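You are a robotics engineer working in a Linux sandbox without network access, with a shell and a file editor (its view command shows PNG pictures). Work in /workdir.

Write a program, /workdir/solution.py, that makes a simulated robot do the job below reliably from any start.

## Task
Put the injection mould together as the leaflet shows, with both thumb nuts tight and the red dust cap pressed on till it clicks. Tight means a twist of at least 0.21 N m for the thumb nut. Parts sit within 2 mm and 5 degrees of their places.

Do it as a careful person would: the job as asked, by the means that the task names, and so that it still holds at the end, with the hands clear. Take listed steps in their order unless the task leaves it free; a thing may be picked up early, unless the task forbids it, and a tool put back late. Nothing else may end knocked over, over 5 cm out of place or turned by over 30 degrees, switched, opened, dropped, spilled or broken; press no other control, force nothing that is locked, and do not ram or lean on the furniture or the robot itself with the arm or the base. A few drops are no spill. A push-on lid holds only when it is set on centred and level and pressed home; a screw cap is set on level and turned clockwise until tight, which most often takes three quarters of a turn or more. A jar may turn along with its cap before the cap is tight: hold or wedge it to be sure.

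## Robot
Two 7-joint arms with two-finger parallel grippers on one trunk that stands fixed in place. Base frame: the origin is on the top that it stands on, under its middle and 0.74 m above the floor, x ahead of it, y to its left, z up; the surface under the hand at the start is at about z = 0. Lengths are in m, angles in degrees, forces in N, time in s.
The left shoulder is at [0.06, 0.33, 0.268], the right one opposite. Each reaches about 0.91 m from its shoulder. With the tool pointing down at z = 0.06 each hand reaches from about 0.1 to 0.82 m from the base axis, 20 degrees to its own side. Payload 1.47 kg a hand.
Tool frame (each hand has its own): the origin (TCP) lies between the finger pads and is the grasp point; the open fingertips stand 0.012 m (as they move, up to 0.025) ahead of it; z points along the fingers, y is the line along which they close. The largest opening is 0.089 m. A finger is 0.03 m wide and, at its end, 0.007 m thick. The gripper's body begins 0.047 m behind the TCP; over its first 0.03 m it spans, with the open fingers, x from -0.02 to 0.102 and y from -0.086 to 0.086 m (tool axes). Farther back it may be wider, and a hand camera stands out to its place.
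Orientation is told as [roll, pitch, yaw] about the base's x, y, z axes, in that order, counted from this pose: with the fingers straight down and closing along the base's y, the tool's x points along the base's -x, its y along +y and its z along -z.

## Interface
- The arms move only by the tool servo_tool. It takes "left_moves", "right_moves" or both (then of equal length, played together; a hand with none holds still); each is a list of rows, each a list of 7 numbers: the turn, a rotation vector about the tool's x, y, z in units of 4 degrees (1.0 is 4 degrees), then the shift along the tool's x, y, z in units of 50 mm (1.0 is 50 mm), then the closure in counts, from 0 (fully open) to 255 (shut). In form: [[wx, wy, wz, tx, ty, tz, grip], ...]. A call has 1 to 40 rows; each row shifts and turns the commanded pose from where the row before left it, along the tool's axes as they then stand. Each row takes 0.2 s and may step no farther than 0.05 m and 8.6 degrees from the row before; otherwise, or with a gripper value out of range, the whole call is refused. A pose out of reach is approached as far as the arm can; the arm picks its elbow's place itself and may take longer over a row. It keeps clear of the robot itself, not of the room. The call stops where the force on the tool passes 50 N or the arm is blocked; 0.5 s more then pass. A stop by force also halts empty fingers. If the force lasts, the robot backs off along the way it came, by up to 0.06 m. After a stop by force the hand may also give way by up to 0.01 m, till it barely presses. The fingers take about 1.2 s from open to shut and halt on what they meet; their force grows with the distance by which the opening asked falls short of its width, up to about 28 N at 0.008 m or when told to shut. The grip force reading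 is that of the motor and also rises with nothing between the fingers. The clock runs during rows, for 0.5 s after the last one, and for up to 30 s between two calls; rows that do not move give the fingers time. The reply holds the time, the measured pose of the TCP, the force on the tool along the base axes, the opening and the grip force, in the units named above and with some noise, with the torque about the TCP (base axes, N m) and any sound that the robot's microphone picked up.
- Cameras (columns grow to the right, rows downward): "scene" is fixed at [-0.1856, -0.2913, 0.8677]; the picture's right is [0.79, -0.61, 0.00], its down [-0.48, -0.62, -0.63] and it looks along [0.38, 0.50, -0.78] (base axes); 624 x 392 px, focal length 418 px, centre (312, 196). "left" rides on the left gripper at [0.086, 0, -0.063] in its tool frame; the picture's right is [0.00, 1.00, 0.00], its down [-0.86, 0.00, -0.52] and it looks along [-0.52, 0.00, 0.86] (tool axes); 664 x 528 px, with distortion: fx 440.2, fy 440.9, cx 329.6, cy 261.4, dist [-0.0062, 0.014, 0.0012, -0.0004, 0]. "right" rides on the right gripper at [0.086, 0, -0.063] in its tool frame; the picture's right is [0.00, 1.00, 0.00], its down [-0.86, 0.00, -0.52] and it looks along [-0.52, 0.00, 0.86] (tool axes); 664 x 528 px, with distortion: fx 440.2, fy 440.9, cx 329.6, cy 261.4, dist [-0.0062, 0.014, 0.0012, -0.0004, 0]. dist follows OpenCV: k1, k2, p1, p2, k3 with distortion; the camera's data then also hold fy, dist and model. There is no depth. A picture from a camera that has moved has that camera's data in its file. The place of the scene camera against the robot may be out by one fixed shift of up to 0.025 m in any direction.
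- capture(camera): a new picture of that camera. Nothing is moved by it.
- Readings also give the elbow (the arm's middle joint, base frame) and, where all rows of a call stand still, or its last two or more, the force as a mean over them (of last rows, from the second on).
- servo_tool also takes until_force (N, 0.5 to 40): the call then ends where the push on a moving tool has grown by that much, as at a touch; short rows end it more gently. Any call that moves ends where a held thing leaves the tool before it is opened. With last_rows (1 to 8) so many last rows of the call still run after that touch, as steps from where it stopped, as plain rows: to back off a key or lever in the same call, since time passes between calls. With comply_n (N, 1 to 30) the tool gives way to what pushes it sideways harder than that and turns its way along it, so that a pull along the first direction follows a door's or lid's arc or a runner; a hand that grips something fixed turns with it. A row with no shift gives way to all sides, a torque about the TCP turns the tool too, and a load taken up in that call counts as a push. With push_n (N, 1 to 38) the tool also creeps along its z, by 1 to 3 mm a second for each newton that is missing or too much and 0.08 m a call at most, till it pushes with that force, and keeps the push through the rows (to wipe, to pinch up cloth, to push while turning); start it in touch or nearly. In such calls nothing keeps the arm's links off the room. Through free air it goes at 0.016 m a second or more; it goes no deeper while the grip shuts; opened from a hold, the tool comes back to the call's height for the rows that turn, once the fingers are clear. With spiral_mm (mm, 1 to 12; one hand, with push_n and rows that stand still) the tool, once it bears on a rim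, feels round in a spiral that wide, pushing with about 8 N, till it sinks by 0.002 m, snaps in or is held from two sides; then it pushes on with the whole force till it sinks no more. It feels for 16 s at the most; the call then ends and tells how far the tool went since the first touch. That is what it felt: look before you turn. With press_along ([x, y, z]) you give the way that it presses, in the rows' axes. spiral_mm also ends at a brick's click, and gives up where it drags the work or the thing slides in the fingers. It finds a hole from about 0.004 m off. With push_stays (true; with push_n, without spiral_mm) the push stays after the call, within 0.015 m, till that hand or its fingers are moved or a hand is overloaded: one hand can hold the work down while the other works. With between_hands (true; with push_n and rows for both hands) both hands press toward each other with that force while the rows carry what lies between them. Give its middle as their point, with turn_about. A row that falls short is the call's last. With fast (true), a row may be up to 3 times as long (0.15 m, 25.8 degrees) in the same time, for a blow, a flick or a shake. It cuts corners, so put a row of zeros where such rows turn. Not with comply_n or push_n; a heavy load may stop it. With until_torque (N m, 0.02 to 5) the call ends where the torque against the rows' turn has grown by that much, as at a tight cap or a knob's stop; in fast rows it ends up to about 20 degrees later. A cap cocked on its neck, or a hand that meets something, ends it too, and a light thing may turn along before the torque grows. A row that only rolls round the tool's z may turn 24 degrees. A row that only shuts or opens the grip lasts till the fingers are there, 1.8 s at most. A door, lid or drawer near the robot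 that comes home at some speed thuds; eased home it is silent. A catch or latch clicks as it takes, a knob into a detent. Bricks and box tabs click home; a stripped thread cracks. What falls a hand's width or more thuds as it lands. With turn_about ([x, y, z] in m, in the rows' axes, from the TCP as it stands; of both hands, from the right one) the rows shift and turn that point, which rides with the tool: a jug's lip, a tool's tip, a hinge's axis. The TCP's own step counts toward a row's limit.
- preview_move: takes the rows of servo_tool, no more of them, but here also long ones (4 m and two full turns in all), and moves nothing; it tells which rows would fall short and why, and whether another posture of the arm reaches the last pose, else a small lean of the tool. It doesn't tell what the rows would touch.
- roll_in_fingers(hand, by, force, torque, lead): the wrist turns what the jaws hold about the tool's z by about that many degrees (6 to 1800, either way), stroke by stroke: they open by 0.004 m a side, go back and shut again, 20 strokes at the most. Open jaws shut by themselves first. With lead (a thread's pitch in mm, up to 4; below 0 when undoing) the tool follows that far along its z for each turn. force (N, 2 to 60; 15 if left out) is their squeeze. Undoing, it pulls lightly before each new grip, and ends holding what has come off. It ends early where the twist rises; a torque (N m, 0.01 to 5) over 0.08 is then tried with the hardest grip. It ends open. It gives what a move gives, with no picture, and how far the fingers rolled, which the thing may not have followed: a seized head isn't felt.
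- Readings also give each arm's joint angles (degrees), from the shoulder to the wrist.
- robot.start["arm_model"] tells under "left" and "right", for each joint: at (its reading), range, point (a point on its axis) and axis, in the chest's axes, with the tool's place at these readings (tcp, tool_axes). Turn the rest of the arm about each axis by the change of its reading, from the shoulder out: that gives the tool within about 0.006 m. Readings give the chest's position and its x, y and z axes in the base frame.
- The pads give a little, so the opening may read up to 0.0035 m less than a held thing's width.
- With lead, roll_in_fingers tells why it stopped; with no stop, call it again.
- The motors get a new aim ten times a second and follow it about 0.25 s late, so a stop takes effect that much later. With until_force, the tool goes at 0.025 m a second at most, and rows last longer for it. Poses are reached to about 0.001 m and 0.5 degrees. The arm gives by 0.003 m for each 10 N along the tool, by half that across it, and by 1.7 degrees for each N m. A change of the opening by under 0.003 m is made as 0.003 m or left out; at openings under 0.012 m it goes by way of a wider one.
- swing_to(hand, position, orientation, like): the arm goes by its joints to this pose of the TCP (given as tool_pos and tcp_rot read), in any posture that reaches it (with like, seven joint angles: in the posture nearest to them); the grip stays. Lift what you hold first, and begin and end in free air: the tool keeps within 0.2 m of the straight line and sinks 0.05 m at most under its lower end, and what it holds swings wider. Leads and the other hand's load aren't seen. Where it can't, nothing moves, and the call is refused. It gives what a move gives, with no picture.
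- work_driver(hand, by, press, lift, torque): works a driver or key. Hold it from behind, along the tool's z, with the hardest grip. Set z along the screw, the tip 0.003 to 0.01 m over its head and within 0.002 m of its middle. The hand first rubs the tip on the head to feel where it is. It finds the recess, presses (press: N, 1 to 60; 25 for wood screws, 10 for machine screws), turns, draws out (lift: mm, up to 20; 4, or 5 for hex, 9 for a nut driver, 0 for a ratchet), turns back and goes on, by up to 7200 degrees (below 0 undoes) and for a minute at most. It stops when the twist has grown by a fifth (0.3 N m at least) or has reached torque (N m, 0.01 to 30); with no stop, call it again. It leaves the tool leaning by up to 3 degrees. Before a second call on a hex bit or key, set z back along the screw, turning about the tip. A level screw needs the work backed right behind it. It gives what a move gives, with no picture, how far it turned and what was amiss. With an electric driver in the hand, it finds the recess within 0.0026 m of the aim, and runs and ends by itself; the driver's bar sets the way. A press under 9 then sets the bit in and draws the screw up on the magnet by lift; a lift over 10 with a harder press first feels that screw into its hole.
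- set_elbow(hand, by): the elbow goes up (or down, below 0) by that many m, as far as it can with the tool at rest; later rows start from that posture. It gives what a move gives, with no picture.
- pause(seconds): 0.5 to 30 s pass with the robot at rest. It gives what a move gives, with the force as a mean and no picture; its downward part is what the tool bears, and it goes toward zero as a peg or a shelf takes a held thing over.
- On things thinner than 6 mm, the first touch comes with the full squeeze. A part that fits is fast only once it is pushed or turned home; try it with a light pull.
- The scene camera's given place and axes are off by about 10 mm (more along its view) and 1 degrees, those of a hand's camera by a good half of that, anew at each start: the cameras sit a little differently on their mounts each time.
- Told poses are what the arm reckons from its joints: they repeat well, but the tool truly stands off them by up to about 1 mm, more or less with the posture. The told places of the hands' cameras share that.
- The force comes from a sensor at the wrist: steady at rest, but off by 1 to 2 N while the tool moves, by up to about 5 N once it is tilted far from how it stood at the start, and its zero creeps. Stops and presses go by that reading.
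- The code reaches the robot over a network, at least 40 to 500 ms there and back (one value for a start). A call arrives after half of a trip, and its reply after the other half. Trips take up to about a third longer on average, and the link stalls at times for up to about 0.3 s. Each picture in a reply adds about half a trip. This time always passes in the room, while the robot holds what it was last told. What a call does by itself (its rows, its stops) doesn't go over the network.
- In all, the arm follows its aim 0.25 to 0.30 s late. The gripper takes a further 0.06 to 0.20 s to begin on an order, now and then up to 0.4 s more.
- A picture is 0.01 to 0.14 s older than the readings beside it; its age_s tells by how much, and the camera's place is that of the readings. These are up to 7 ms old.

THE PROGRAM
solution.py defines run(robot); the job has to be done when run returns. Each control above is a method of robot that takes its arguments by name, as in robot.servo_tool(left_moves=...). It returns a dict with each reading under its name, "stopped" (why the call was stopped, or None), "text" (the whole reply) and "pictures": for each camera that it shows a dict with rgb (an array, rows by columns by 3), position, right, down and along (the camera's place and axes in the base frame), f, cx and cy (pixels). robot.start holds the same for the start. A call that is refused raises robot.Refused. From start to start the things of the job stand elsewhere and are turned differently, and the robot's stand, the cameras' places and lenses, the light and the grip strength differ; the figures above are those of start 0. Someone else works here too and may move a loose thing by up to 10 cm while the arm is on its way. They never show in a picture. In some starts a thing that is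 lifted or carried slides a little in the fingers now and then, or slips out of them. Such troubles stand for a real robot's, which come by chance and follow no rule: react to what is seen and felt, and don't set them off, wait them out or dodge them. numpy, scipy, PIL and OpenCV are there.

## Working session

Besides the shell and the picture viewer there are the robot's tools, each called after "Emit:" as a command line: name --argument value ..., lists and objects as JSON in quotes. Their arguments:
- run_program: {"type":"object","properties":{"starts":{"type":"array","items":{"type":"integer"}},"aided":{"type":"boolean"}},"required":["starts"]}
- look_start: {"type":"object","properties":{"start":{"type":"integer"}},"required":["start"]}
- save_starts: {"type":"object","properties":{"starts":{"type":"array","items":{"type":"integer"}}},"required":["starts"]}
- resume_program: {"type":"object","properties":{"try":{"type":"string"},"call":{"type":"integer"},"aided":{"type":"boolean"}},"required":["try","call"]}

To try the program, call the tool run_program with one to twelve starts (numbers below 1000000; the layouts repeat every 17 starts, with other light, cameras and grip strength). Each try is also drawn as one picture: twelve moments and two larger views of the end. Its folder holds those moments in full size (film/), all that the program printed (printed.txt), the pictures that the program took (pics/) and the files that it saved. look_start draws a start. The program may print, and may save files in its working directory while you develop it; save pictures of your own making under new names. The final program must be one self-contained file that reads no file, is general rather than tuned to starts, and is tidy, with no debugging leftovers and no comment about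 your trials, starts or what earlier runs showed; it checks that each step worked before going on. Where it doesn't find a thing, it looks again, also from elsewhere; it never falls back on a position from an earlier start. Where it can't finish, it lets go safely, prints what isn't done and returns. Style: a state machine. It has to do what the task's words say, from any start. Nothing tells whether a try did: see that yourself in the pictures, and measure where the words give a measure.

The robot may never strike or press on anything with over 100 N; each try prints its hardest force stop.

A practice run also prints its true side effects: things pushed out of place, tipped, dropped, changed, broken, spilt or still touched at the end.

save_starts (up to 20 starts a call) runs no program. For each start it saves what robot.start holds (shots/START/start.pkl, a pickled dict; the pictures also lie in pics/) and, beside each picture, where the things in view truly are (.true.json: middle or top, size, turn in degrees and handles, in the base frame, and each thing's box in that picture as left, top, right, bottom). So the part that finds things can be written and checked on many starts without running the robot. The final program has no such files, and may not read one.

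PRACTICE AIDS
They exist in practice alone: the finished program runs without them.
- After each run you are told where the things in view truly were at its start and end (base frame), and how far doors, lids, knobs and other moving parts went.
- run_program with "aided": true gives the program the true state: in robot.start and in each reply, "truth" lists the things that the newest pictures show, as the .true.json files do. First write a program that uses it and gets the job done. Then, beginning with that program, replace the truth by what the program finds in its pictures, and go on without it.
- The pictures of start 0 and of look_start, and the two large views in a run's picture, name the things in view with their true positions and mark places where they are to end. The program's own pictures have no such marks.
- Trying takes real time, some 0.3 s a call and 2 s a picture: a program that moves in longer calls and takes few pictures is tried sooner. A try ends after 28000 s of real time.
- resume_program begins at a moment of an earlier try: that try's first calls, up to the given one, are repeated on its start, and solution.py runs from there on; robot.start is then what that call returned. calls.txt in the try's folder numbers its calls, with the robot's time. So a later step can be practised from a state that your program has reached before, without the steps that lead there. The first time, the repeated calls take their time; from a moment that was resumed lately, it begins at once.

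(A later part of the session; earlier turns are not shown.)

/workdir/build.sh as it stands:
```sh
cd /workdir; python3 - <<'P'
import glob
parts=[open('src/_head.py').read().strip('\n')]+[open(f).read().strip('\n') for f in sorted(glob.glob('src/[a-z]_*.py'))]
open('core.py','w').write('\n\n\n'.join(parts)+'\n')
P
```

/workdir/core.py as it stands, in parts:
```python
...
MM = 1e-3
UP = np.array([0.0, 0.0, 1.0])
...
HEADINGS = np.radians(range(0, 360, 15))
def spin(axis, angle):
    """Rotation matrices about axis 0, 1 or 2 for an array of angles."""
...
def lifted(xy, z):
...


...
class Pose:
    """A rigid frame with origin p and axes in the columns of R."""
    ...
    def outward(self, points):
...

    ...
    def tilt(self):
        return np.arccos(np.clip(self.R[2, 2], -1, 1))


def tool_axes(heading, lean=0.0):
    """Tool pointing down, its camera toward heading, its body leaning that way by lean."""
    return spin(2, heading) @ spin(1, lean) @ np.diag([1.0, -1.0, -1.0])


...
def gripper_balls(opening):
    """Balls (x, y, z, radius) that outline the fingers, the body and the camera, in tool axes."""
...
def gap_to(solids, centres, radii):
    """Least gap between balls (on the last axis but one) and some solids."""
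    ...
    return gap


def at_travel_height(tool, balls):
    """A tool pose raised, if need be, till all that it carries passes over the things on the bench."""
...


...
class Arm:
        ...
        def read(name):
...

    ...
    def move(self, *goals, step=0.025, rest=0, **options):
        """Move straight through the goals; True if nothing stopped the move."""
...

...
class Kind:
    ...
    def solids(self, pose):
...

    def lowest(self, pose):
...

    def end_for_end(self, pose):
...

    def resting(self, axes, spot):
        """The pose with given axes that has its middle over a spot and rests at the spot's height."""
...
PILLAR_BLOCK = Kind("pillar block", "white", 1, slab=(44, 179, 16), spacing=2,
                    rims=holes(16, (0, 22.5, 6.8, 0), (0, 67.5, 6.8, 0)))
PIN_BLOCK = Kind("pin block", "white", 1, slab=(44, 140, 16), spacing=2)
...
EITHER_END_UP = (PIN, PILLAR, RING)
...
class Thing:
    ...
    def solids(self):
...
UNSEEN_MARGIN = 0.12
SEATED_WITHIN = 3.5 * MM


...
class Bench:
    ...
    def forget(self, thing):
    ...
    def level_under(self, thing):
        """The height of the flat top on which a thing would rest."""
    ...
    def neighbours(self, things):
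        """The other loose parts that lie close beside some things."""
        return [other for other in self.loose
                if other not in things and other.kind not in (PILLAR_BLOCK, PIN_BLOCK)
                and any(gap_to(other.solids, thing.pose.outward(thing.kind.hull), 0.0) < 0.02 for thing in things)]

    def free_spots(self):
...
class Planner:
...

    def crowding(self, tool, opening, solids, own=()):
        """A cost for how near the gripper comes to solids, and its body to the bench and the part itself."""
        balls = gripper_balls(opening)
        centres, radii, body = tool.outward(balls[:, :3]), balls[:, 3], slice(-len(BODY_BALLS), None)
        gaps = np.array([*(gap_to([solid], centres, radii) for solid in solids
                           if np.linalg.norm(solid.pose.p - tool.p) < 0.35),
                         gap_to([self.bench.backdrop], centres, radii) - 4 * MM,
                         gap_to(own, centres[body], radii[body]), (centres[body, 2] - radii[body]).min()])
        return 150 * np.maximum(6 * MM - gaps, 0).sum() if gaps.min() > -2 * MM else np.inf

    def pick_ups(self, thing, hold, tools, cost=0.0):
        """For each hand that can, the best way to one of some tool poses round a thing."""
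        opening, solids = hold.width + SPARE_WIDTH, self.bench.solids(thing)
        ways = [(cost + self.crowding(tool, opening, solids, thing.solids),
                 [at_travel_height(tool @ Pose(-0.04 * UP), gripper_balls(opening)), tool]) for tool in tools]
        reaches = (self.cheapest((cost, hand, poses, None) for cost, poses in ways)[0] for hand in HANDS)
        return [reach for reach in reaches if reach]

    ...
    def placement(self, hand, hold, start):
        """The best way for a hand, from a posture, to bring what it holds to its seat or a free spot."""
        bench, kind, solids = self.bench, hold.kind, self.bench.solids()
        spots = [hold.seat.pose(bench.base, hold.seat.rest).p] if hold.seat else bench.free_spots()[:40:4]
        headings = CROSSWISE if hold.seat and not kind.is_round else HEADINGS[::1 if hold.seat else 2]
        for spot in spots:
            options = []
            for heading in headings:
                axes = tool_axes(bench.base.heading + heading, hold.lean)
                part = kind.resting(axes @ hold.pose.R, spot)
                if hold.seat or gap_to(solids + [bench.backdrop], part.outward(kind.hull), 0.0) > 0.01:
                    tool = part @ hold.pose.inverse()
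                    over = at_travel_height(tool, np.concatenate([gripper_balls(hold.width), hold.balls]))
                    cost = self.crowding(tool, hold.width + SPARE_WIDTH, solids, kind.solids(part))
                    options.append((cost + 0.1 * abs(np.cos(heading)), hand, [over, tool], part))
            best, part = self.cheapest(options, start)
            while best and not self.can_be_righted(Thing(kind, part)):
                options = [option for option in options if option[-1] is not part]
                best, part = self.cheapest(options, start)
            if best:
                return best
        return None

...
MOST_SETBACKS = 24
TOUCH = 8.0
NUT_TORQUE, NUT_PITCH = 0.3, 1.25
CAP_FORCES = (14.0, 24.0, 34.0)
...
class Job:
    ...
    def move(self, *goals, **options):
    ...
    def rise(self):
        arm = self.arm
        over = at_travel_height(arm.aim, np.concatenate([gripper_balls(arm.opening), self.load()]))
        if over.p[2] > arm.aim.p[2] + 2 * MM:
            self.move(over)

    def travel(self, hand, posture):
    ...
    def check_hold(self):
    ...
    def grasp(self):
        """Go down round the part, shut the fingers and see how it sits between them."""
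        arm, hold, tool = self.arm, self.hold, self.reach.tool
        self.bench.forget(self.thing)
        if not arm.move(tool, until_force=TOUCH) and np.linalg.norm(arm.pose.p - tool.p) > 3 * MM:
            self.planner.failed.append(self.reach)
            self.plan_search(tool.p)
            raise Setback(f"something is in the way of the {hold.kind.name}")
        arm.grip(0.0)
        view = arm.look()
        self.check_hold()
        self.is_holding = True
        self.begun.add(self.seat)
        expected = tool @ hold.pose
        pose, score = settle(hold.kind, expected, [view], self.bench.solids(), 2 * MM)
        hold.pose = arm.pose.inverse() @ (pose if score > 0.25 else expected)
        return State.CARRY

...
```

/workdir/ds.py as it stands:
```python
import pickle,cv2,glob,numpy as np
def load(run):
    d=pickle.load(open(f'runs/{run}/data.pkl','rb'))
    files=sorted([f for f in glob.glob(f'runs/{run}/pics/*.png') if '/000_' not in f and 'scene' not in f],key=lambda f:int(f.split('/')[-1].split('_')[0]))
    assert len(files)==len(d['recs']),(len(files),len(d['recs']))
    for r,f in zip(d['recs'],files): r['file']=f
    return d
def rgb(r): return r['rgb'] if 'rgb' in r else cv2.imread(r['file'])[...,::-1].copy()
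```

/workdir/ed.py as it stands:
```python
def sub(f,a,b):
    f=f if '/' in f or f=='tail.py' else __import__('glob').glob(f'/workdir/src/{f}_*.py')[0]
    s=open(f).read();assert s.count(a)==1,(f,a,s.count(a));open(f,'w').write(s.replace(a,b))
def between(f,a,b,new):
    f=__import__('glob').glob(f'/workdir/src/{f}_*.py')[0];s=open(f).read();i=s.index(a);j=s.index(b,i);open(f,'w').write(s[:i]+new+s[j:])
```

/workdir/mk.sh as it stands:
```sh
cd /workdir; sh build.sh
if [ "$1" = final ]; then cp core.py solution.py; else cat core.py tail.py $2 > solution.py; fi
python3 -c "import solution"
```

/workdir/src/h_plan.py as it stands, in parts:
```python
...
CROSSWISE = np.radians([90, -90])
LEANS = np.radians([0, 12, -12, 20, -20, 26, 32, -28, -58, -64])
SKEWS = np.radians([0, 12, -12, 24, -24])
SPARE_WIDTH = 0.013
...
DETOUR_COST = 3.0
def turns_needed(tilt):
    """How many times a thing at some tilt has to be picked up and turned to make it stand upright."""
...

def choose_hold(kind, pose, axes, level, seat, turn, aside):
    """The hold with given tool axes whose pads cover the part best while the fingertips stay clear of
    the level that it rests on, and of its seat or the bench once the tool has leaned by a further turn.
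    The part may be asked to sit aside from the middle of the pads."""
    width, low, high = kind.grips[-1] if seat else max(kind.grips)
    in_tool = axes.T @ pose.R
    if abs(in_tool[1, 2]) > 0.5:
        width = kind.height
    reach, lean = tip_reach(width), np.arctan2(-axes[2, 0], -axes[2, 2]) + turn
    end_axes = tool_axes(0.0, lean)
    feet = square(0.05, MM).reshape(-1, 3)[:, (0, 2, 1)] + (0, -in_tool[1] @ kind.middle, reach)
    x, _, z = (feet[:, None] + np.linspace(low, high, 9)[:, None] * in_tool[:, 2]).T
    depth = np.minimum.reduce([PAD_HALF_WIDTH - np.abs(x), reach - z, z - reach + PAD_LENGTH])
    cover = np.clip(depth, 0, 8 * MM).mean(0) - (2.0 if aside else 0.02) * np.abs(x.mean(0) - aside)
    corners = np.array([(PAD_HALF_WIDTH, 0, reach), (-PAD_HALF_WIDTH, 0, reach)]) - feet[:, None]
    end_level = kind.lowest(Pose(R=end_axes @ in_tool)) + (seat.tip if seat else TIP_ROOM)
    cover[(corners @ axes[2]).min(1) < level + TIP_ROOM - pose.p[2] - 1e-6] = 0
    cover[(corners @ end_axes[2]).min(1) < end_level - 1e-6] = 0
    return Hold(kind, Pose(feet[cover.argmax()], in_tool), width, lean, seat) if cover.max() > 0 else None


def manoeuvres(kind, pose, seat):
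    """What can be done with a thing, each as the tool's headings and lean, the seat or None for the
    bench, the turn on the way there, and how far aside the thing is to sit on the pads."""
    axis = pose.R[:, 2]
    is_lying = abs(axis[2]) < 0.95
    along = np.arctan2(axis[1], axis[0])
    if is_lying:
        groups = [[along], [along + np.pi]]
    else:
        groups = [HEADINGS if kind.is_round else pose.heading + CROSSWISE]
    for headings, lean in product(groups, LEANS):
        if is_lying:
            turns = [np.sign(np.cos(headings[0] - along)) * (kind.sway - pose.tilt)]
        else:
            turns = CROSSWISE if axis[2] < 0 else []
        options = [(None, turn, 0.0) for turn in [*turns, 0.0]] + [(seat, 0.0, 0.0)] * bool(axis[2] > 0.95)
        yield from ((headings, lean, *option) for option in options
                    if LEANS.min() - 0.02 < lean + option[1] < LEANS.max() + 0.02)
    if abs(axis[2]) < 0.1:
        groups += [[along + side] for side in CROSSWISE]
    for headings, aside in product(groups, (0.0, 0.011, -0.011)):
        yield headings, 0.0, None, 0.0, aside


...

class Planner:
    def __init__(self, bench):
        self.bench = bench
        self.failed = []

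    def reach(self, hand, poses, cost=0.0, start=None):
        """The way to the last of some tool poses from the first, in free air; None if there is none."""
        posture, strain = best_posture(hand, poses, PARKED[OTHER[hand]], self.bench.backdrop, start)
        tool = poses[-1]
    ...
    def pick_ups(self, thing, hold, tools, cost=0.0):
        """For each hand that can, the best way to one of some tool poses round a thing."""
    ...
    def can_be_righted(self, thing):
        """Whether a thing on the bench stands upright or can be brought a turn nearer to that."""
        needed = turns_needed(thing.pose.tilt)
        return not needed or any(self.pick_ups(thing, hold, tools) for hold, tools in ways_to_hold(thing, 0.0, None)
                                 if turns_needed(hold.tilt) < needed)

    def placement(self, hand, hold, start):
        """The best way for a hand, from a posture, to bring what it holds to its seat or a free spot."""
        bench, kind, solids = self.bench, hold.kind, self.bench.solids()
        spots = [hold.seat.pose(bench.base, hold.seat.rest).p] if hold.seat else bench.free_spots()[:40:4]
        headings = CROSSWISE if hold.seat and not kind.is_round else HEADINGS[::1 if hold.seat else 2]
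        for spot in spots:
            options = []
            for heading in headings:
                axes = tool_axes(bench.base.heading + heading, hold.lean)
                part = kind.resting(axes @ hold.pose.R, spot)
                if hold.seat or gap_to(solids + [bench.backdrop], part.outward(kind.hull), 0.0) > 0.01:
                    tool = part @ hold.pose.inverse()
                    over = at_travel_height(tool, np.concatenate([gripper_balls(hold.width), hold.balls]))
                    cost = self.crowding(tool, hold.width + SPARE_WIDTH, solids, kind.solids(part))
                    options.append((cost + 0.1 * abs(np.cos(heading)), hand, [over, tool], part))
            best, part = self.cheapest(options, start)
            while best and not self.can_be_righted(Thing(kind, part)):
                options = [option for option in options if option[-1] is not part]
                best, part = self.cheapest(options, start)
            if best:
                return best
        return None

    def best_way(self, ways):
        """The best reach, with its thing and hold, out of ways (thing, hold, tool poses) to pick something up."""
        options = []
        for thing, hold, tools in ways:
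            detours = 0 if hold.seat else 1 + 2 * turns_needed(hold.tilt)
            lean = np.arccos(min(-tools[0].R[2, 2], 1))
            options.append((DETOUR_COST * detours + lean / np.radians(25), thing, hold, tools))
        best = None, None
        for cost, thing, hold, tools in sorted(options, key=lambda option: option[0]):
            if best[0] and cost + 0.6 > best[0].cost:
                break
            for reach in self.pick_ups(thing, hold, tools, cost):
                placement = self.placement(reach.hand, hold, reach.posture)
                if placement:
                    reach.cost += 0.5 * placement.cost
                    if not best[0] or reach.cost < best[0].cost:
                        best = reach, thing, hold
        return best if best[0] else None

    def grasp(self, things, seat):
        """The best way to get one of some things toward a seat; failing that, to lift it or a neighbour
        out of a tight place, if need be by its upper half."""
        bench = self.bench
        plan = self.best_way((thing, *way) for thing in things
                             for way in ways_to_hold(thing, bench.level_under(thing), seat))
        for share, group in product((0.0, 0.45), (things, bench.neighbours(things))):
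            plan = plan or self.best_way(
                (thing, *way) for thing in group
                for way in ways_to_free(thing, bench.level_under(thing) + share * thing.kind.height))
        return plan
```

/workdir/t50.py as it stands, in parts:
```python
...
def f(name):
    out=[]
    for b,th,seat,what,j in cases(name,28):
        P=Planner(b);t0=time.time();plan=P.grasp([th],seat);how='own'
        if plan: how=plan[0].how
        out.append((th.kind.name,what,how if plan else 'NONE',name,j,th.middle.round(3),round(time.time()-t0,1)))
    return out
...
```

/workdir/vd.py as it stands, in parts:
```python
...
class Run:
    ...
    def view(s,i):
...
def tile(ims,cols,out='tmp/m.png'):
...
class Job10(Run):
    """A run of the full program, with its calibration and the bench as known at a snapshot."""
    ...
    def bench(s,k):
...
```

```bash
cd /workdir && head -90 runs/017_start33/log.txt | cut -c1-230
```

```text
== core pin [372.4  -8.7  10. ] tilt 0 left hd -80 lean 12 c 5.18 SHIFT cpu 4
255 0s pic0 APPROACH
    | truth-est [0.7 0.5 0. ] tilt 0
260 471s pic1 GRASP
   held [ 6.7  0.  24.9] open 58.1 left hd -80 lean 12 c 5.18  | truth-est [ 1.2  0.1 -0. ] tilt 0
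264 480s pic2 CARRY
   gauge cavity plate 1 [-0.3  0.4 -0.3] 0.73
   held [ 6.3  0.1 25.2] open 58.1 left hd -60 lean 12 c 0.40  | truth-est [ 1.2 -0.1  0.5] tilt 0
270 490s pic3 SET_DOWN
   call 271 servo_tool {'until_force': 3.0} stopped in row 10 (left hand): the force on the tool changed by as much as  tcp [138.7 -18.8  26. ] F [-0.8, 0.0, -4.9] []
272 495s pic3 RECOVER
274 498s pic3 SEARCH
   new cavity plate[419.4 -50.3  10. ]/0 gone [] missing [] cpu 3
== core pin [334.7 -14.    4. ] tilt 90 right hd 73 lean 26 c 7.66 SHIFT cpu 1
287 518s pic7 APPROACH
    | truth-est [-0.2  0.1 -0. ] tilt 90
304 555s pic8 GRASP
   call 305 servo_tool {'until_force': 8.0} stopped in row 5 (right hand): the force on the tool changed by as much as  tcp [58.8 32.8 46.9] F [-0.4, -1.0, 0.9] []
grasp: something is in the way of the core pin
305 560s pic8 RECOVER
307 563s pic8 SEARCH
   gauge core pin 4 [ 1.   1.1 -2. ] 0.10
   new core pin[334.1 -14.1   4. ]/90 gone [] missing [] cpu 8
== core pin [334.1 -14.1   4. ] tilt 90 right hd 109 lean -58 c 8.22 SHIFT cpu 1
320 585s pic12 APPROACH
    | truth-est [-1.7  0.6 -0. ] tilt 90
326 602s pic13 GRASP
grasp: the core pin is not in the fingers
331 612s pic14 RECOVER
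333 615s pic14 SEARCH
   gauge core pin 4 [-0.6  0.1 -2.5] 0.12
   new core pin[336.2 -11.5   4. ]/90 gone [] missing [] cpu 8
== core pin [336.2 -11.5   4. ] tilt 90 left hd -95 lean 26 c 7.06 SHIFT cpu 1
349 644s pic18 APPROACH
    | truth-est [-0.8  0.2 -0. ] tilt 90
368 691s pic19 GRASP
   call 369 servo_tool {'until_force': 8.0} stopped in row 5 (left hand): the force on the tool changed by as much as w tcp [59.8  1.7 46.3] F [-1.2, -0.3, 0.3] []
grasp: something is in the way of the core pin
369 696s pic19 RECOVER
371 700s pic19 SEARCH
   gauge core pin 4 [-0.4  1.2 -1.8] 0.16
   new core pin[334.9 -11.5   4. ]/90 gone [] missing [] cpu 9
== core pin [334.9 -11.5   4. ] tilt 90 right hd 112 lean -58 c 7.80 SHIFT cpu 1
384 721s pic23 APPROACH
    | truth-est [-0.3  0.8 -0. ] tilt 90
399 756s pic24 GRASP
grasp: the core pin is not in the fingers
404 767s pic25 RECOVER
406 770s pic25 SEARCH
   gauge core pin 4 [-0.3  1.  -2.5] 0.14
   new core pin[337.3  -7.9   4. ]/90 gone [] missing [] cpu 9
== core pin [337.3  -7.9   4. ] tilt 90 right hd -84 lean 26 c 7.75 SHIFT cpu 1
422 798s pic29 APPROACH
    | truth-est [-0.6 -0.3 -0. ] tilt 90
427 817s pic30 GRASP
   call 428 servo_tool {'until_force': 8.0} stopped in row 5 (right hand): the force on the tool changed by as much as  tcp [59.9  5.5 46.9] F [0.4, -0.8, 0.2] []
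grasp: something is in the way of the core pin
428 823s pic30 RECOVER
430 826s pic30 SEARCH
   gauge core pin 4 [ 0.5  1.3 -1.2] 0.14
   new core pin[337.2  -7.7   4. ]/90 gone [] missing [] cpu 8
== core pin [337.2  -7.7   4. ] tilt 90 right hd 108 lean -58 c 7.89 SHIFT cpu 1
443 849s pic34 APPROACH
    | truth-est [-0.3  0.3 -0. ] tilt 90
448 864s pic35 GRASP
grasp: the core pin is not in the fingers
453 875s pic36 RECOVER
455 878s pic36 SEARCH
   gauge core pin 4 [-0.8  0.6 -2.5] 0.15
   new core pin[338.5  -5.7   4. ]/90 gone [] missing [] cpu 9
== core pin [338.5  -5.7   4. ] tilt 90 right hd 108 lean -58 c 7.75 SHIFT cpu 1
468 902s pic40 APPROACH
    | truth-est [-0.7  0.9 -0. ] tilt 90
473 918s pic41 GRASP
grasp: the core pin is not in the fingers
478 928s pic42 RECOVER
480 931s pic42 SEARCH
   gauge core pin 4 [ 0.2  1.  -2.8] 0.12
   new core pin[339.9  -2.6   4. ]/90 gone [] missing [] cpu 8
== core pin [339.9  -2.6   4. ] tilt 90 left hd 86 lean -0 c 11.44 SHIFT cpu 1
493 954s pic46 APPROACH
    | truth-est [ 0.4  0.6 -0. ] tilt 90
508 992s pic47 GRASP
   call 509 servo_tool {'until_force': 8.0} stopped in row 5 (left hand): the force on the tool changed by as much as w tcp [59.4 15.9 46.6] F [-0.6, 0.7, 0.6] []
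grasp: something is in the way of the core pin
509 998s pic47 RECOVER
511 1001s pic47 SEARCH
   gauge core pin 4 [0.3 0.7 3. ] 0.09
   new core pin[339.6  -2.5   4. ]/90 gone [] missing [] cpu 8
== core pin [339.6  -2.5   4. ] tilt 90 right hd 109 lean -58 c 7.73 SHIFT cpu 1
```

View /workdir/runs/017_start33/film.png

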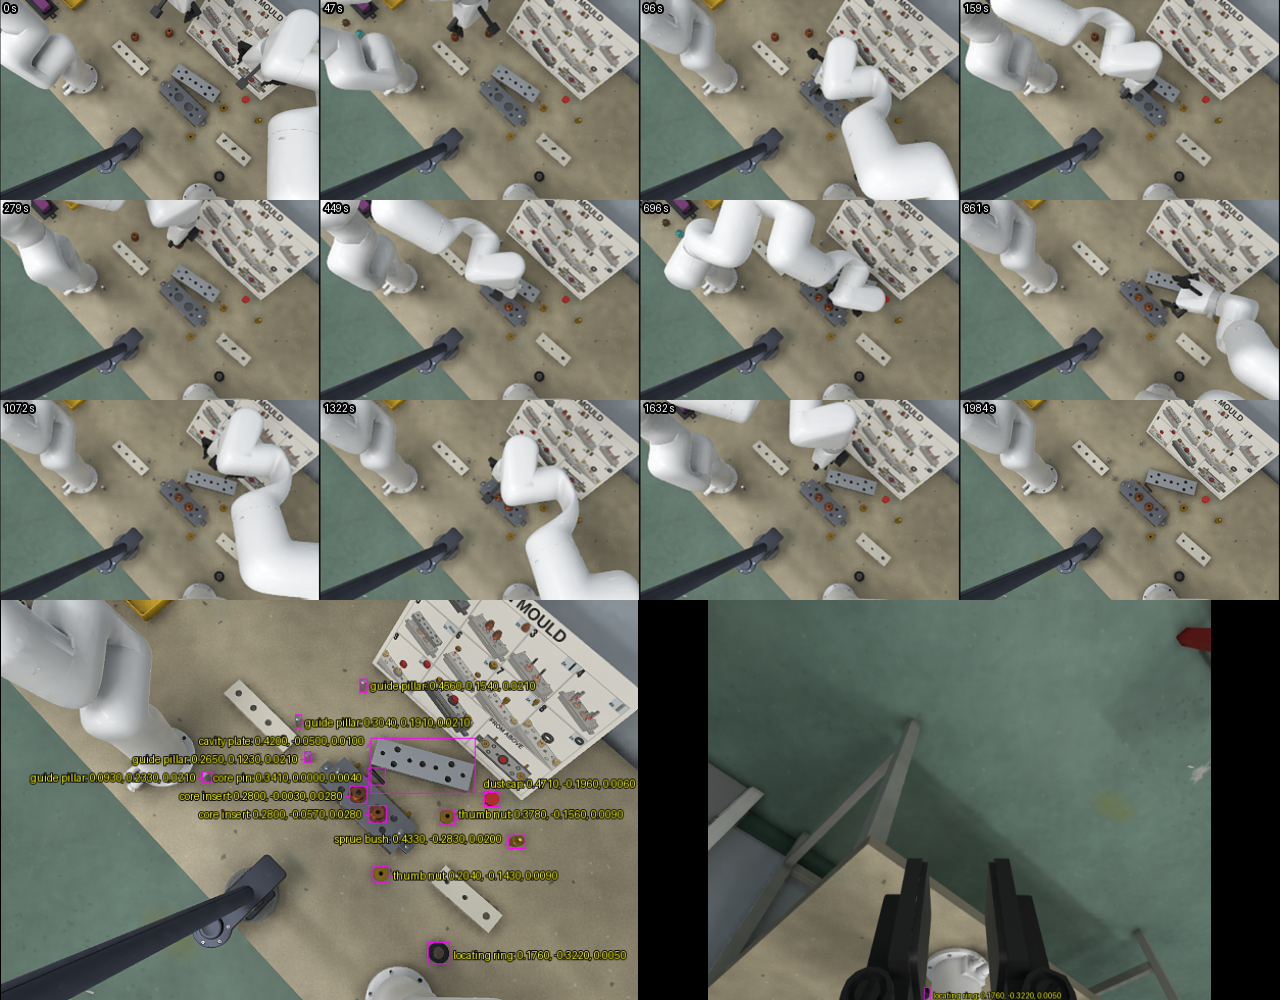

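```bash
cd /workdir && python3 - <<'E'
from vd import *
r=Job10('017_start33')
ims=[]
for i,rec in enumerate(r.recs):
    if rec['tag'].startswith('grasp core pin') and i>5:
        t=[t for t in rec['truth'] if t['name']=='core pin' and t['tilt']>45]
        print(i,rec['opening'],rec['p']*1e3,[(np.array(u['centre'])*1e3,u['tilt'],u['yaw']) for u in t])
        if len(ims)<4: ims.append(r.view(i).rgb[::-1,::-1,::-1][:400,130:530].copy())
tile(ims,4)
E
```

```text
Traceback (most recent call last):
  File "<stdin>", line 2, in <module>
  File "/workdir/vd.py", line 45, in __init__
    super().__init__(name,False);s.snaps=pickle.load(open(f'runs/{name}/data.pkl','rb'))['snaps']
    ~~~~~~~~~~~~~~~~^^^^^^^^^^^^
  File "/workdir/vd.py", line 11, in __init__
    s.name=name;d=load(name);s.recs=d['recs'];s.base=d['base'];s.arms={h:FakeArm(h) for h in('left','right')}
                  ~~~~^^^^^^
  File "/workdir/ds.py", line 5, in load
    assert len(files)==len(d['recs']),(len(files),len(d['recs']))
           ^^^^^^^^^^^^^^^^^^^^^^^^^^
AssertionError: (129, 128)
```

View /workdir/tmp/m.png

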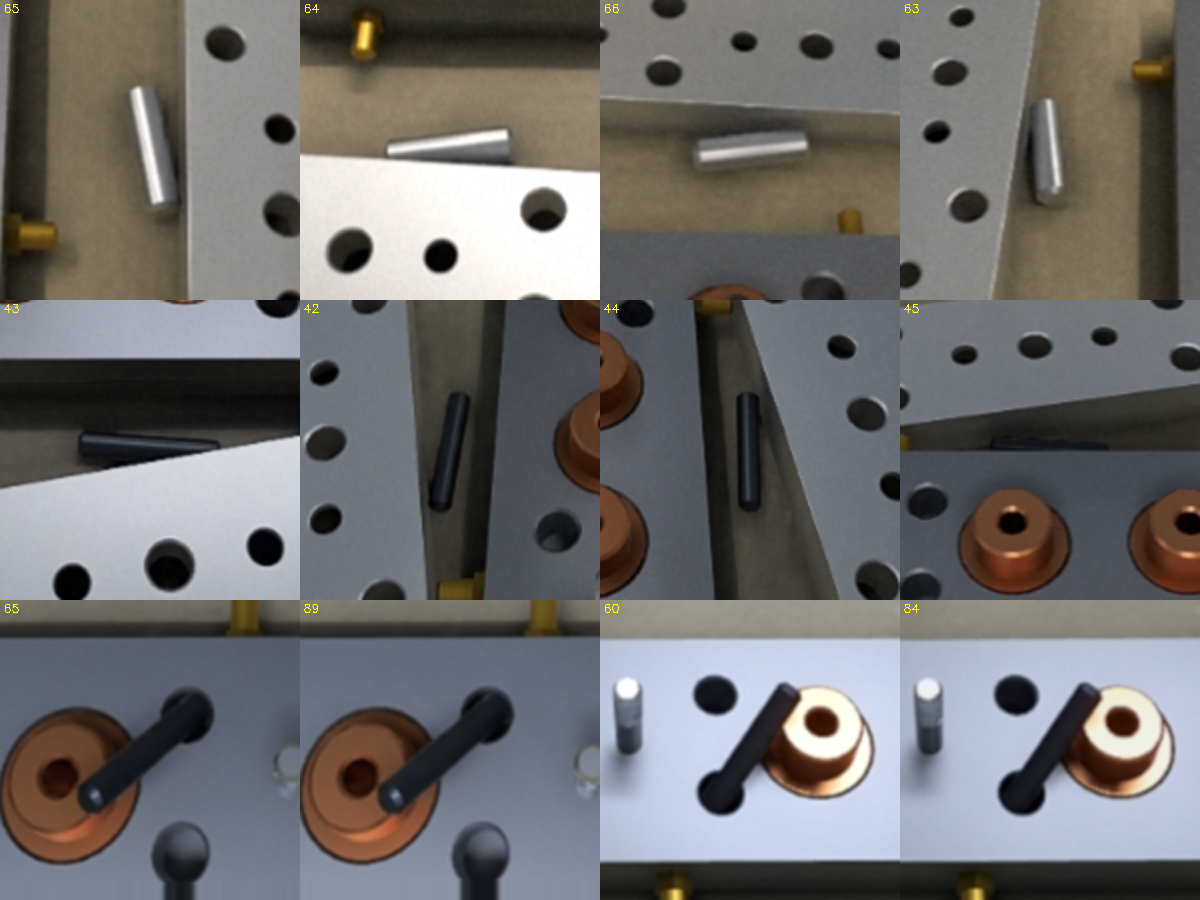

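```bash
cd /workdir && cat ds.py && ls runs/017_start33/pics | head -5 && sed -i 's/    assert len(files)==len(d\[.recs.\]).*/    files=files[len(files)-len(d["recs"]):]/' ds.py && python3 - <<'E'
from vd import *
r=Job10('017_start33')
ims=[]
for i,rec in enumerate(r.recs):
    if rec['tag'].startswith('grasp core pin') and i>5:
        t=[t for t in rec['truth'] if t['name']=='core pin' and t['tilt']>45]
        print(i,rec['opening'],rec['p']*1e3,[(np.array(u['centre'])*1e3,u['tilt'],u['yaw']) for u in t])
        if len(ims)<4: ims.append(r.view(i).rgb[::-1,::-1,::-1][:400,130:530].copy())
tile(ims,4)
E
```

```text
import pickle,cv2,glob,numpy as np
def load(run):
    d=pickle.load(open(f'runs/{run}/data.pkl','rb'))
    files=sorted([f for f in glob.glob(f'runs/{run}/pics/*.png') if '/000_' not in f and 'scene' not in f],key=lambda f:int(f.split('/')[-1].split('_')[0]))
    assert len(files)==len(d['recs']),(len(files),len(d['recs']))
    for r,f in zip(d['recs'],files): r['file']=f
    return d
def rgb(r): return r['rgb'] if 'rgb' in r else cv2.imread(r['file'])[...,::-1].copy()
1002_right.json
1002_right.png
296_left.json
296_left.png
301_left.json
13 0.0 [343.1 -48.   26.8] [(array([335., -11.,   4.]), 90, -2.0)]
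24 0.0 [343.7 -45.3  27.1] [(array([337.,  -8.,   4.]), 90, -6.0)]
35 0.0 [343.8 -42.2  27.3] [(array([338.,  -5.,   4.]), 90, -5.0)]
41 0.0 [345.2 -39.7  26.5] [(array([340.,  -2.,   4.]), 90, -4.0)]
52 0.0 [348.9 -36.4  27.5] [(array([341.,   0.,   4.]), 90, -2.0)]
```

View /workdir/tmp/m.png

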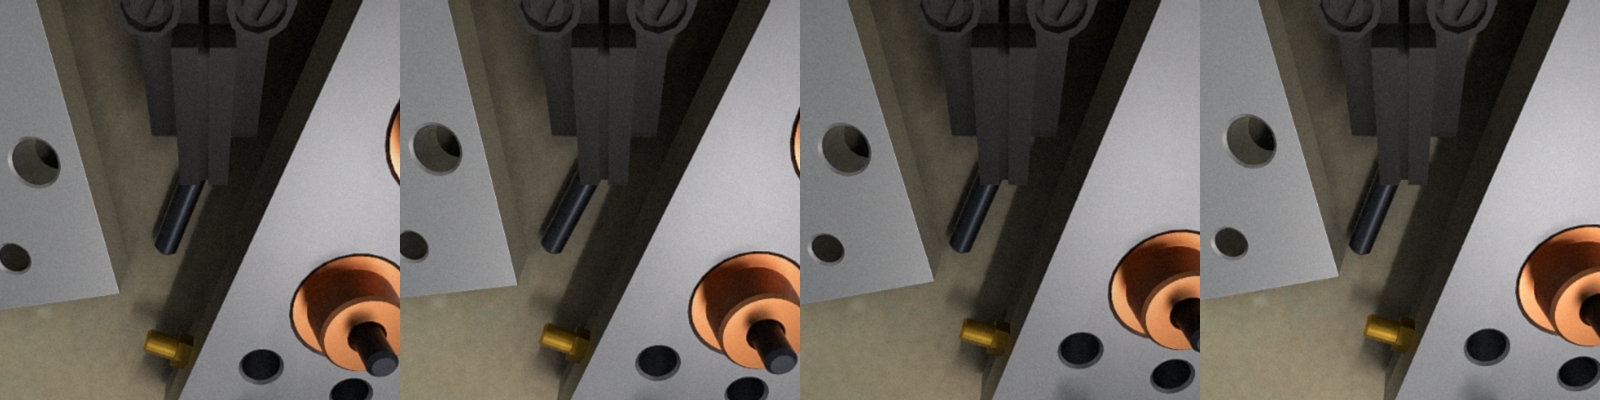

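```bash
cd /workdir && python3 - <<'E'
from ed import *
between('h','def choose_hold','    width, low, high','''def choose_hold(kind, pose, axes, level, seat=None, turn=0.0, aside=0.0):
    """The hold with given tool axes whose pads cover the part best while the fingertips stay clear of
    the level that it rests on, and of its seat or the bench once the tool has leaned by a further turn.
    The part may be asked to sit aside from the middle of the pads."""
''')
between('h','def manoeuvres','class Planner','''def upright_headings(kind, pose):
    return HEADINGS if kind.is_round else pose.heading + CROSSWISE


def manoeuvres(kind, pose, seat):
    """What can be done with a thing, each as the tool's headings and lean, the seat or None for the
    bench, and the turn on the way there."""
    axis = pose.R[:, 2]
    if pose.is_lying:
        along, righting = np.arctan2(axis[1], axis[0]), pose.tilt - kind.sway
        groups = [([along], [-righting]), ([along + np.pi], [righting])]
    else:
        groups = [(upright_headings(kind, pose), CROSSWISE if axis[2] < 0 else [])]
    for (headings, turns), lean in product(groups, LEANS):
        options = [(None, turn) for turn in [*turns, 0.0]] + [(seat, 0.0)] * bool(axis[2] > 0.95)
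        yield from ((headings, lean, *option) for option in options
                    if LEANS.min() - 0.02 < lean + option[1] < LEANS.max() + 0.02)


def ways_to_hold(thing, level, seat):
    """Ways (cost, hold, tool poses that give it) to bring a thing into its seat or to a better place."""
    kind = thing.kind
    ends = 2 if kind in EITHER_END_UP and turns_needed(thing.pose.tilt) else 1
    for pose in [thing.pose, kind.end_for_end(thing.pose)][:ends]:
        for headings, lean, *options in manoeuvres(kind, pose, seat):
            axes = tool_axes(headings, lean)
            hold = choose_hold(kind, pose, axes[0], level, *options)
            if hold:
                yield abs(lean) / np.radians(25), hold, [Pose(pose.p - R @ hold.pose.p, R) for R in axes]


def ways_to_free(thing, level):
    """Poorer ways, with the tool upright, to lift a thing out of a tight place: at the edge of the pads,
    by its upper half, from end to end, or such that the jaws straighten and centre it as they shut."""
    kind, pose = thing.kind, thing.pose
    grips = [(pose.R, upright_headings(kind, pose))]
    if pose.is_lying:
        grips = [(spin(2, heading) @ spin(1, np.pi / 2 if quarter % 2 else pose.tilt), [heading + quarter * np.pi / 2])
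                 for heading in pose.heading + SKEWS for quarter in range(4)]
    for (turn, headings), share, aside in product(grips, (0.0, 0.45), (0.0, 0.011, -0.011)):
        gripped, axes = kind.resting(turn, lifted(thing.middle, kind.lowest(pose))), tool_axes(headings)
        hold = choose_hold(kind, gripped, axes[0], level + share * kind.height, aside=aside)
        for off_centre in (0.0, 4.5 * MM, -4.5 * MM) if hold else ():
            tools = [Pose(gripped.p - R @ hold.pose.p + off_centre * R[:, 1], R) for R in axes]
            balls = gripper_balls(hold.width + SPARE_WIDTH)
            gap = gap_to(thing.solids, tools[0].outward(balls[:, :3]), balls[:, 3])
            if gap > MM:
                yield 4 * share + 150 * max(SPARE_WIDTH / 2 - gap, 0), hold, tools


''')
sub('h','''        return not needed or any(self.pick_ups(thing, hold, tools) for hold, tools in ways_to_hold(thing, 0.0, None)
''','''        return not needed or any(self.pick_ups(thing, hold, tools) for _, hold, tools in ways_to_hold(thing, 0.0, None)
''')
sub('h','part.outward(kind.hull), 0.0) > 0.01:','part.outward(kind.hull), 0.0) > FINGER_ROOM:')
s=open('src/h_plan.py').read();s=s[:s.index('    def best_way(self')]+'''    def grasp(self, things, seat):
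        """The best way to get one of some things toward a seat, or a neighbour out of its way:
        the reach, the thing and the hold."""
        options = []
        for thing in things + self.bench.neighbours(things):
            level, is_wanted = self.bench.level_under(thing), thing in things
            ways = [*ways_to_hold(thing, level, seat if is_wanted else None), *ways_to_free(thing, level)]
            for cost, hold, tools in ways:
                detours = 0 if hold.seat else (1 if is_wanted else 5) + 2 * turns_needed(hold.tilt)
                options.append((cost + DETOUR_COST * detours, thing, hold, tools))
        best = None, None
        for cost, thing, hold, tools in sorted(options, key=lambda option: option[0]):
            if best[0] and cost + 0.6 > best[0].cost:
                break
            for reach in self.pick_ups(thing, hold, tools, cost):
                placement = self.placement(reach.hand, hold, reach.posture)
                if placement:
                    reach.cost += 0.5 * placement.cost
                    if not best[0] or reach.cost < best[0].cost:
                        best = reach, thing, hold
        return best if best[0] else None
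'''
open('src/h_plan.py','w').write(s)
sub('g','''        return [other for other in self.loose
                if other not in things and other.kind not in (PILLAR_BLOCK, PIN_BLOCK)
                and any(gap_to(other.solids, thing.pose.outward(thing.kind.hull), 0.0) < 0.02 for thing in things)]
''','''        hulls = [thing.pose.outward(thing.kind.hull) for thing in things]
        return [other for other in self.loose if other not in things and other.kind not in (PILLAR_BLOCK, PIN_BLOCK)
                and any(gap_to(other.solids, hull, 0.0) < 0.9 * FINGER_ROOM for hull in hulls)]
''')
sub('g','SEATED_WITHIN = 3.5 * MM\n','FINGER_ROOM = 0.022\nSEATED_WITHIN = 3.5 * MM\n')
sub('a','''        return np.arccos(np.clip(self.R[2, 2], -1, 1))
''','''        return np.arccos(np.clip(self.R[2, 2], -1, 1))

    @property
    def is_lying(self):
        return abs(self.R[2, 2]) < 0.95
''')
sub('i','''        self.bench.forget(self.thing)
        if not arm.move(tool, until_force=TOUCH) and np.linalg.norm(arm.pose.p - tool.p) > 3 * MM:
            self.planner.failed.append(self.reach)
''','''        self.bench.forget(self.thing)
        self.planner.failed.append(self.reach)
        if not arm.move(tool, until_force=TOUCH) and np.linalg.norm(arm.pose.p - tool.p) > 3 * MM:
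''')
sub('i','''        self.check_hold()
        self.is_holding = True
''','''        self.check_hold()
        self.planner.failed.remove(self.reach)
        self.is_holding = True
''')
s=open('t50.py').read()
s=s.replace("        if plan: how=plan[0].how\n","        if plan: how='room' if plan[1] is not th else 'seat' if plan[2].seat else 'right' if turns_needed(plan[2].tilt)<turns_needed(th.pose.tilt) else 'shift'\n")
open('t50.py','w').write(s)
E
sh build.sh; time python3 t50.py
```

```text
@backdrop {'right': 11, 'NONE': 7, 'seat': 13, 'shift': 13}
@base {'shift': 31, 'seat': 22, 'right': 21, 'NONE': 1}
@cavity plate {'shift': 14, 'seat': 5, 'right': 2}
@core insert {'shift': 1}
@dust cap {'right': 7, 'seat': 2, 'shift': 8}
@foot {'NONE': 25, 'right': 8, 'seat': 8, 'room': 1}
@guide pillar {'room': 1, 'shift': 11, 'seat': 4, 'right': 7}
@locating ring {'right': 7, 'seat': 2, 'shift': 2}
@pillar block {'seat': 21, 'shift': 23, 'right': 7, 'NONE': 2}
@pin block {'right': 26, 'shift': 13, 'seat': 10, 'NONE': 1}
@sprue bush {'seat': 4, 'shift': 4, 'right': 3}
@thumb nut {'shift': 6, 'seat': 2, 'right': 2}
all {'right': 101, 'shift': 126, 'NONE': 36, 'seat': 93, 'room': 2}
core insert {'seat': 28, 'room': 1, 'shift': 20, 'right': 4, 'NONE': 3}
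core pin {'right': 22, 'shift': 25, 'NONE': 8, 'room': 1}
dust cap {'shift': 5, 'right': 22, 'seat': 19, 'NONE': 2}
guide pillar {'NONE': 16, 'right': 22, 'shift': 40}
locating ring {'seat': 23, 'NONE': 1}
sprue bush {'right': 6, 'shift': 15, 'NONE': 3}
thumb nut {'seat': 23, 'right': 25, 'shift': 21, 'NONE': 3}
cpu [ 0.7  2.  15.2]
[(('guide pillar', 'foot'), 9), (('core pin', 'foot'), 6), (('guide pillar', 'backdrop'), 4), (('core insert', 'foot'), 3), (('core pin', 'backdrop'), 2), (('sprue bush', 'foot'), 2), (('thumb nut', 'foot'), 2), (('dust cap', 'foot'), 2), (('guide pillar', 'pillar block'), 1), (('sprue bush', 'backdrop'), 1), (('guide pillar', 'pin block'), 1), (('thumb nut', 'pillar block'), 1), (('locating ring', 'foot'), 1), (('guide pillar', 'base'), 1)]
real	3m47.571s
user	7m17.307s
sys	0m0.331s
```

```bash
cd /workdir && python3 mkres.py 016_start33 255
```

```text
resume at call 255
```

Emit:
resume_program --try "016_start33" --call 255 --aided true

```text
start 33: the program ran to its end; ended at 1249 s after 350 calls; force stops 2, the hardest at 50 N; side effects: none; picture: runs/018_start33/film.png
truly, at the start (base frame, m): guide pillar middle [0.093, 0.233, 0.021], turned 16.0 degrees; guide pillar middle [0.304, 0.191, 0.021], turned -179.0 degrees; guide pillar middle [0.265, 0.123, 0.021], turned -146.0 degrees; guide pillar middle [0.456, 0.154, 0.021], turned 155.0 degrees; core insert middle [0.338, 0.311, 0.016], turned 97.0 degrees; core pin middle [0.284, -0.243, 0.027], turned -87.0 degrees; core insert middle [0.454, 0.224, 0.016], turned 144.0 degrees; core pin middle [0.286, -0.287, 0.027], turned -87.0 degrees; cavity plate middle [0.373, -0.008, 0.01], turned -80.0 degrees; sprue bush middle [0.433, -0.283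, 0.02], turned -116.0 degrees; locating ring middle [0.176, -0.322, 0.005], turned -34.0 degrees; dust cap middle [0.471, -0.196, 0.006], turned 103.0 degrees; thumb nut middle [0.378, -0.156, 0.009], turned 41.0 degrees; thumb nut middle [0.204, -0.143, 0.009], turned -137.0 degrees; mould leaflet middle [0.609, -0.03, 0.133], turned -90.0 degrees; pillar block middle [0.26, 0.255, 0.008], turned -90.0 degrees
truly, at the end (base frame, m): guide pillar middle [0.093, 0.233, 0.021], turned 16.0 degrees; guide pillar middle [0.304, 0.191, 0.021], turned -179.0 degrees; guide pillar middle [0.265, 0.123, 0.021], turned -146.0 degrees; guide pillar middle [0.456, 0.154, 0.021], turned 155.0 degrees; core insert middle [0.28, -0.057, 0.028], turned 45.0 degrees; core pin middle [0.324, 0.032, 0.004], turned 4.0 degrees; core insert middle [0.28, -0.003, 0.028], turned 149.0 degrees; core pin middle [0.28, -0.003, 0.034], turned -87.0 degrees; cavity plate middle [0.42, 0.0, 0.01], turned -90.0 degrees; sprue bush middle [0.433, -0.283, 0.02], turned -116.0 degrees; locating ring middle [0.176, -0.322, 0.005], turned -34.0 degrees; dust cap middle [0.471, -0.196, 0.006], turned 103.0 degrees; thumb nut middle [0.378, -0.156, 0.009], turned 41.0 degrees; thumb nut middle [0.204, -0.143, 0.009], turned -137.0 degrees
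Not done: core pin, guide pillar, guide pillar, guide pillar, guide pillar, cavity plate, thumb nut, thumb nut, sprue bush, locating ring, dust cap. setbacks 8
```

```bash
cd /workdir && cat runs/018_start33/log.txt | cut -c1-250
```

```text
== core pin [372.4  -8.7  10. ] tilt 0 left hd 100 lean -0 c 17.35 SHIFT cpu 1
255 0s pic0 APPROACH
    | truth-est [0.7 0.6 0. ] tilt 0
260 467s pic1 GRASP
   held [ 0.1 -0.1 32. ] open 58.1 left hd 100 lean -0 c 17.35  | truth-est [1.2 0.7 0. ] tilt 0
264 476s pic2 CARRY
   gauge cavity plate 1 [ 0.  -0.1 -0.1] 0.75
   held [-0.1 -0.1 32.1] open 58.1 left hd 90 lean 0 c 0.31  | truth-est [0.8 0.9 0. ] tilt 0
270 486s pic3 SET_DOWN
   call 271 servo_tool {'until_force': 3.0} stopped in row 10 (left hand): the force on the tool changed by as much as  tcp [139.5  30.1  31.9] F [0.3, 0.3, -5.3] []
272 491s pic3 RECOVER
274 494s pic3 SEARCH
   new cavity plate[419.6  -0.   10. ]/0 gone [] missing [] cpu 5
== core pin [334.7 -14.    4. ] tilt 90 left hd -17 lean -0 c 9.67 SHIFT cpu 4
287 512s pic7 APPROACH
    | truth-est [-1.3  0.2 -0. ] tilt 90
292 528s pic8 GRASP
grasp: the core pin is not in the fingers
297 540s pic9 RECOVER
299 543s pic9 SEARCH
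   gauge core pin 4 [ 0.1 -0.7  6.2] 0.13
   new core pin[326.7  10.    4. ]/90 gone [] missing [] cpu 12
== core pin [326.7  10.    4. ] tilt 90 left hd 5 lean -0 c 10.83 SHIFT cpu 2
312 562s pic13 APPROACH
    | truth-est [-3.   0.1 -0. ] tilt 90
317 585s pic14 GRASP
   call 318 servo_tool {'until_force': 8.0} stopped in row 5 (left hand): the force on the tool changed by as much as w tcp [60.3 46.5 34.7] F [-0.3, 2.8, -0.6] []
grasp: something is in the way of the core pin
318 591s pic14 RECOVER
320 594s pic14 SEARCH
   gauge core pin 4 [ 0.4  0.2 -3.7] 0.18
   new core pin[326.6  10.    4. ]/90 gone [] missing [] cpu 12
== core pin [326.6  10.    4. ] tilt 90 left hd -175 lean -0 c 10.84 SHIFT cpu 2
333 613s pic18 APPROACH
    | truth-est [ 0.5  0.1 -0. ] tilt 90
338 632s pic19 GRASP
   call 339 servo_tool {'until_force': 8.0} stopped in row 5 (left hand): the force on the tool changed by as much as w tcp [57.7 46.4 38.1] F [1.6, 2.5, 1.0] []
grasp: something is in the way of the core pin
339 637s pic19 RECOVER
341 640s pic19 SEARCH
   gauge core pin 4 [ 0.4  0.5 -3. ] 0.12
   new core pin[326.7   9.7   4. ]/90 gone [] missing [] cpu 12
== core pin [326.7   9.7   4. ] tilt 90 right hd 5 lean -0 c 10.94 SHIFT cpu 2
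354 662s pic23 APPROACH
    | truth-est [-4.   0.2 -0. ] tilt 90
369 701s pic24 GRASP
   held [-11.1  28.4  24.3] open 43.7 right hd 5 lean 0 c 10.94  | truth-est [-4.4  6.5 -0. ] tilt 90
373 710s pic25 CARRY
   call 374 servo_tool {} stopped in row 2 (right hand): the force on the tool passed its limit at 50 tcp [59.4 60.5 36. ] F [-0.9, 12.6, -3.6] ['stops so far: 1, the hardest at 50 N']
carry: stopped in row 2 (right hand): the force on the tool passed its limit at 50 N (the readings are from after the stop); the commanded pose is now the measured one
374 711s pic25 RECOVER
recover: the core pin is not in the fingers
376 715s pic25 RECOVER
378 718s pic25 SEARCH
   gauge core pin 4 [ 0.4  0.2 -3.7] 0.18
   new core pin[325.5  24.1   4. ]/90 gone [] missing [] cpu 11
== core pin [325.5  24.1   4. ] tilt 90 right hd -176 lean -0 c 10.00 SHIFT cpu 2
391 741s pic29 APPROACH
    | truth-est [-0.1  0.1 -0. ] tilt 90
396 758s pic30 GRASP
   held [ 10.7 -22.5  21.6] open 44.1 right hd -176 lean -0 c 10.00  | truth-est [-0.1  1.1 -0. ] tilt 90
400 767s pic31 CARRY
   call 401 servo_tool {} stopped in row 3 (right hand): the force on the tool passed its limit at 50 tcp [53.7 70.6 37.2] F [-0.2, 14.7, -4.2] ['stops so far: 2, the hardest at 50 N']
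carry: stopped in row 3 (right hand): the force on the tool passed its limit at 50 N (the readings are from after the stop); the commanded pose is now the measured one
401 769s pic31 RECOVER
recover: the core pin is not in the fingers
403 772s pic31 RECOVER
405 775s pic31 SEARCH
   gauge core pin 4 [ 0.3  0.7 -3.6] 0.15
   new  gone [] missing ['core pin'] cpu 11
418 798s pic35 SEARCH
   gauge core pin 4 [ 1.2 -0.4 -3. ] 0.37
   new  gone [] missing ['core pin'] cpu 25
461 878s pic47 SEARCH
   gauge core pin 4 [ 1.5 -0.7 -5. ] 0.39
   new  gone [] missing ['core pin'] cpu 33
509 996s pic59 SEARCH
   gauge core pin 4 [ 0.6 -0.9 -3.8] 0.21
   new  gone [] missing ['core pin'] cpu 23
553 1096s pic71 SEARCH
   gauge core pin 4 [ 0.8 -0.6 -0.1] 0.09
   new  gone [] missing ['core pin'] cpu 31
No core pin is to be found.
601 1209s pic83 FINISH
Not done: core pin, guide pillar, guide pillar, guide pillar, guide pillar, cavity plate, thumb nut, thumb nut, sprue bush, locating ring, dust cap.
```

```bash
cd /workdir && python3 - <<'E'
from ed import *
between('h',"        grips = [(spin(2, heading) @ spin(1, np.pi / 2 if","    for (turn, headings), share",
'''        grips = [(spin(2, skew) @ pose.R, [pose.heading + skew + side]) for skew in SKEWS for side in (0, np.pi)]
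        grips += [(spin(2, pose.heading) @ spin(1, np.pi / 2), [pose.heading + side]) for side in CROSSWISE]
''')
between('h',"    def crowding(self","        centres, radii, body",
'''    def crowding(self, tool, width, solids, own=()):
        """A cost for how near the gripper comes to solids, be it open or shut to a width, and how near
        its body comes to the bench and to the part itself."""
        balls = np.concatenate([gripper_balls(width), gripper_balls(width + SPARE_WIDTH)])
''')
between('h',"        opening, solids = hold.width","        reaches = (self",
'''        balls, solids = gripper_balls(hold.width + SPARE_WIDTH), self.bench.solids(thing)
        ways = [(cost + self.crowding(tool, hold.width, solids, thing.solids),
                 [at_travel_height(tool @ Pose(-0.04 * UP), balls), tool]) for tool in tools]
''')
sub('h',"self.crowding(tool, hold.width + SPARE_WIDTH, solids, kind.solids(part))","self.crowding(tool, hold.width, solids, kind.solids(part))")
sub('i','''        if over.p[2] > arm.aim.p[2] + 2 * MM:
            self.move(over)
''','''        if over.p[2] > arm.aim.p[2] + 2 * MM:
            self.move(over, until_force=SNAG)
''')
sub('i','TOUCH = 8.0\n','TOUCH, SNAG = 8.0, 20.0\n')
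E
sh build.sh; grep -n "crowding" core.py;  python3 mkres.py 016_start33 255
```

```text
1228:    def crowding(self, tool, width, solids, own=()):
1242:        ways = [(cost + self.crowding(tool, hold.width, solids, thing.solids),
1266:                    cost = self.crowding(tool, hold.width, solids, kind.solids(part))
1423:            cost = self.planner.crowding(tool, FULL_OPENING, ())
resume at call 255
```

Emit:
resume_program --try "016_start33" --call 255 --aided true

```text
start 33: the program ran to its end; ended at 2120 s after 734 calls; force stops 0; side effects: none; picture: runs/019_start33/film.png
truly, at the start (base frame, m): guide pillar middle [0.093, 0.233, 0.021], turned 16.0 degrees; guide pillar middle [0.304, 0.191, 0.021], turned -179.0 degrees; guide pillar middle [0.265, 0.123, 0.021], turned -146.0 degrees; guide pillar middle [0.456, 0.154, 0.021], turned 155.0 degrees; core insert middle [0.338, 0.311, 0.016], turned 97.0 degrees; core pin middle [0.284, -0.243, 0.027], turned -87.0 degrees; core insert middle [0.454, 0.224, 0.016], turned 144.0 degrees; core pin middle [0.286, -0.287, 0.027], turned -87.0 degrees; cavity plate middle [0.373, -0.008, 0.01], turned -80.0 degrees; sprue bush middle [0.433, -0.283, 0.02], turned -116.0 degrees; locating ring middle [0.176, -0.322, 0.005], turned -34.0 degrees; dust cap middle [0.471, -0.196, 0.006], turned 103.0 degrees; thumb nut middle [0.378, -0.156, 0.009], turned 41.0 degrees; thumb nut middle [0.204, -0.143, 0.009], turned -137.0 degrees; mould leaflet middle [0.609, -0.03, 0.133], turned -90.0 degrees; pillar block middle [0.26, 0.255, 0.008], turned -90.0 degrees
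truly, at the end (base frame, m): guide pillar middle [0.264, -0.086, 0.033], turned -164.0 degrees; guide pillar middle [0.296, 0.026, 0.033], turned 93.0 degrees; guide pillar middle [0.296, -0.086, 0.033], turned 124.0 degrees; guide pillar middle [0.264, 0.026, 0.033], turned -160.0 degrees; core insert middle [0.28, -0.056, 0.028], turned 45.0 degrees; core pin middle [0.28, -0.056, 0.034], turned -134.0 degrees; core pin middle [0.28, -0.003, 0.034], turned -87.0 degrees; cavity plate middle [0.281, -0.03, 0.04], turned -90.0 degrees; sprue bush middle [0.281, -0.03, 0.05], turned -86.0 degrees; locating ring middle [0.281, -0.03, 0.055], turned -95.0 degrees; dust cap middle [0.281, -0.03, 0.067], turned 148.0 degrees; thumb nut middle [0.28, 0.053, 0.059], turned 35.0 degrees; thumb nut middle [0.28, -0.113, 0.059], turned 166.0 degrees
The mould is assembled. setbacks 9
```

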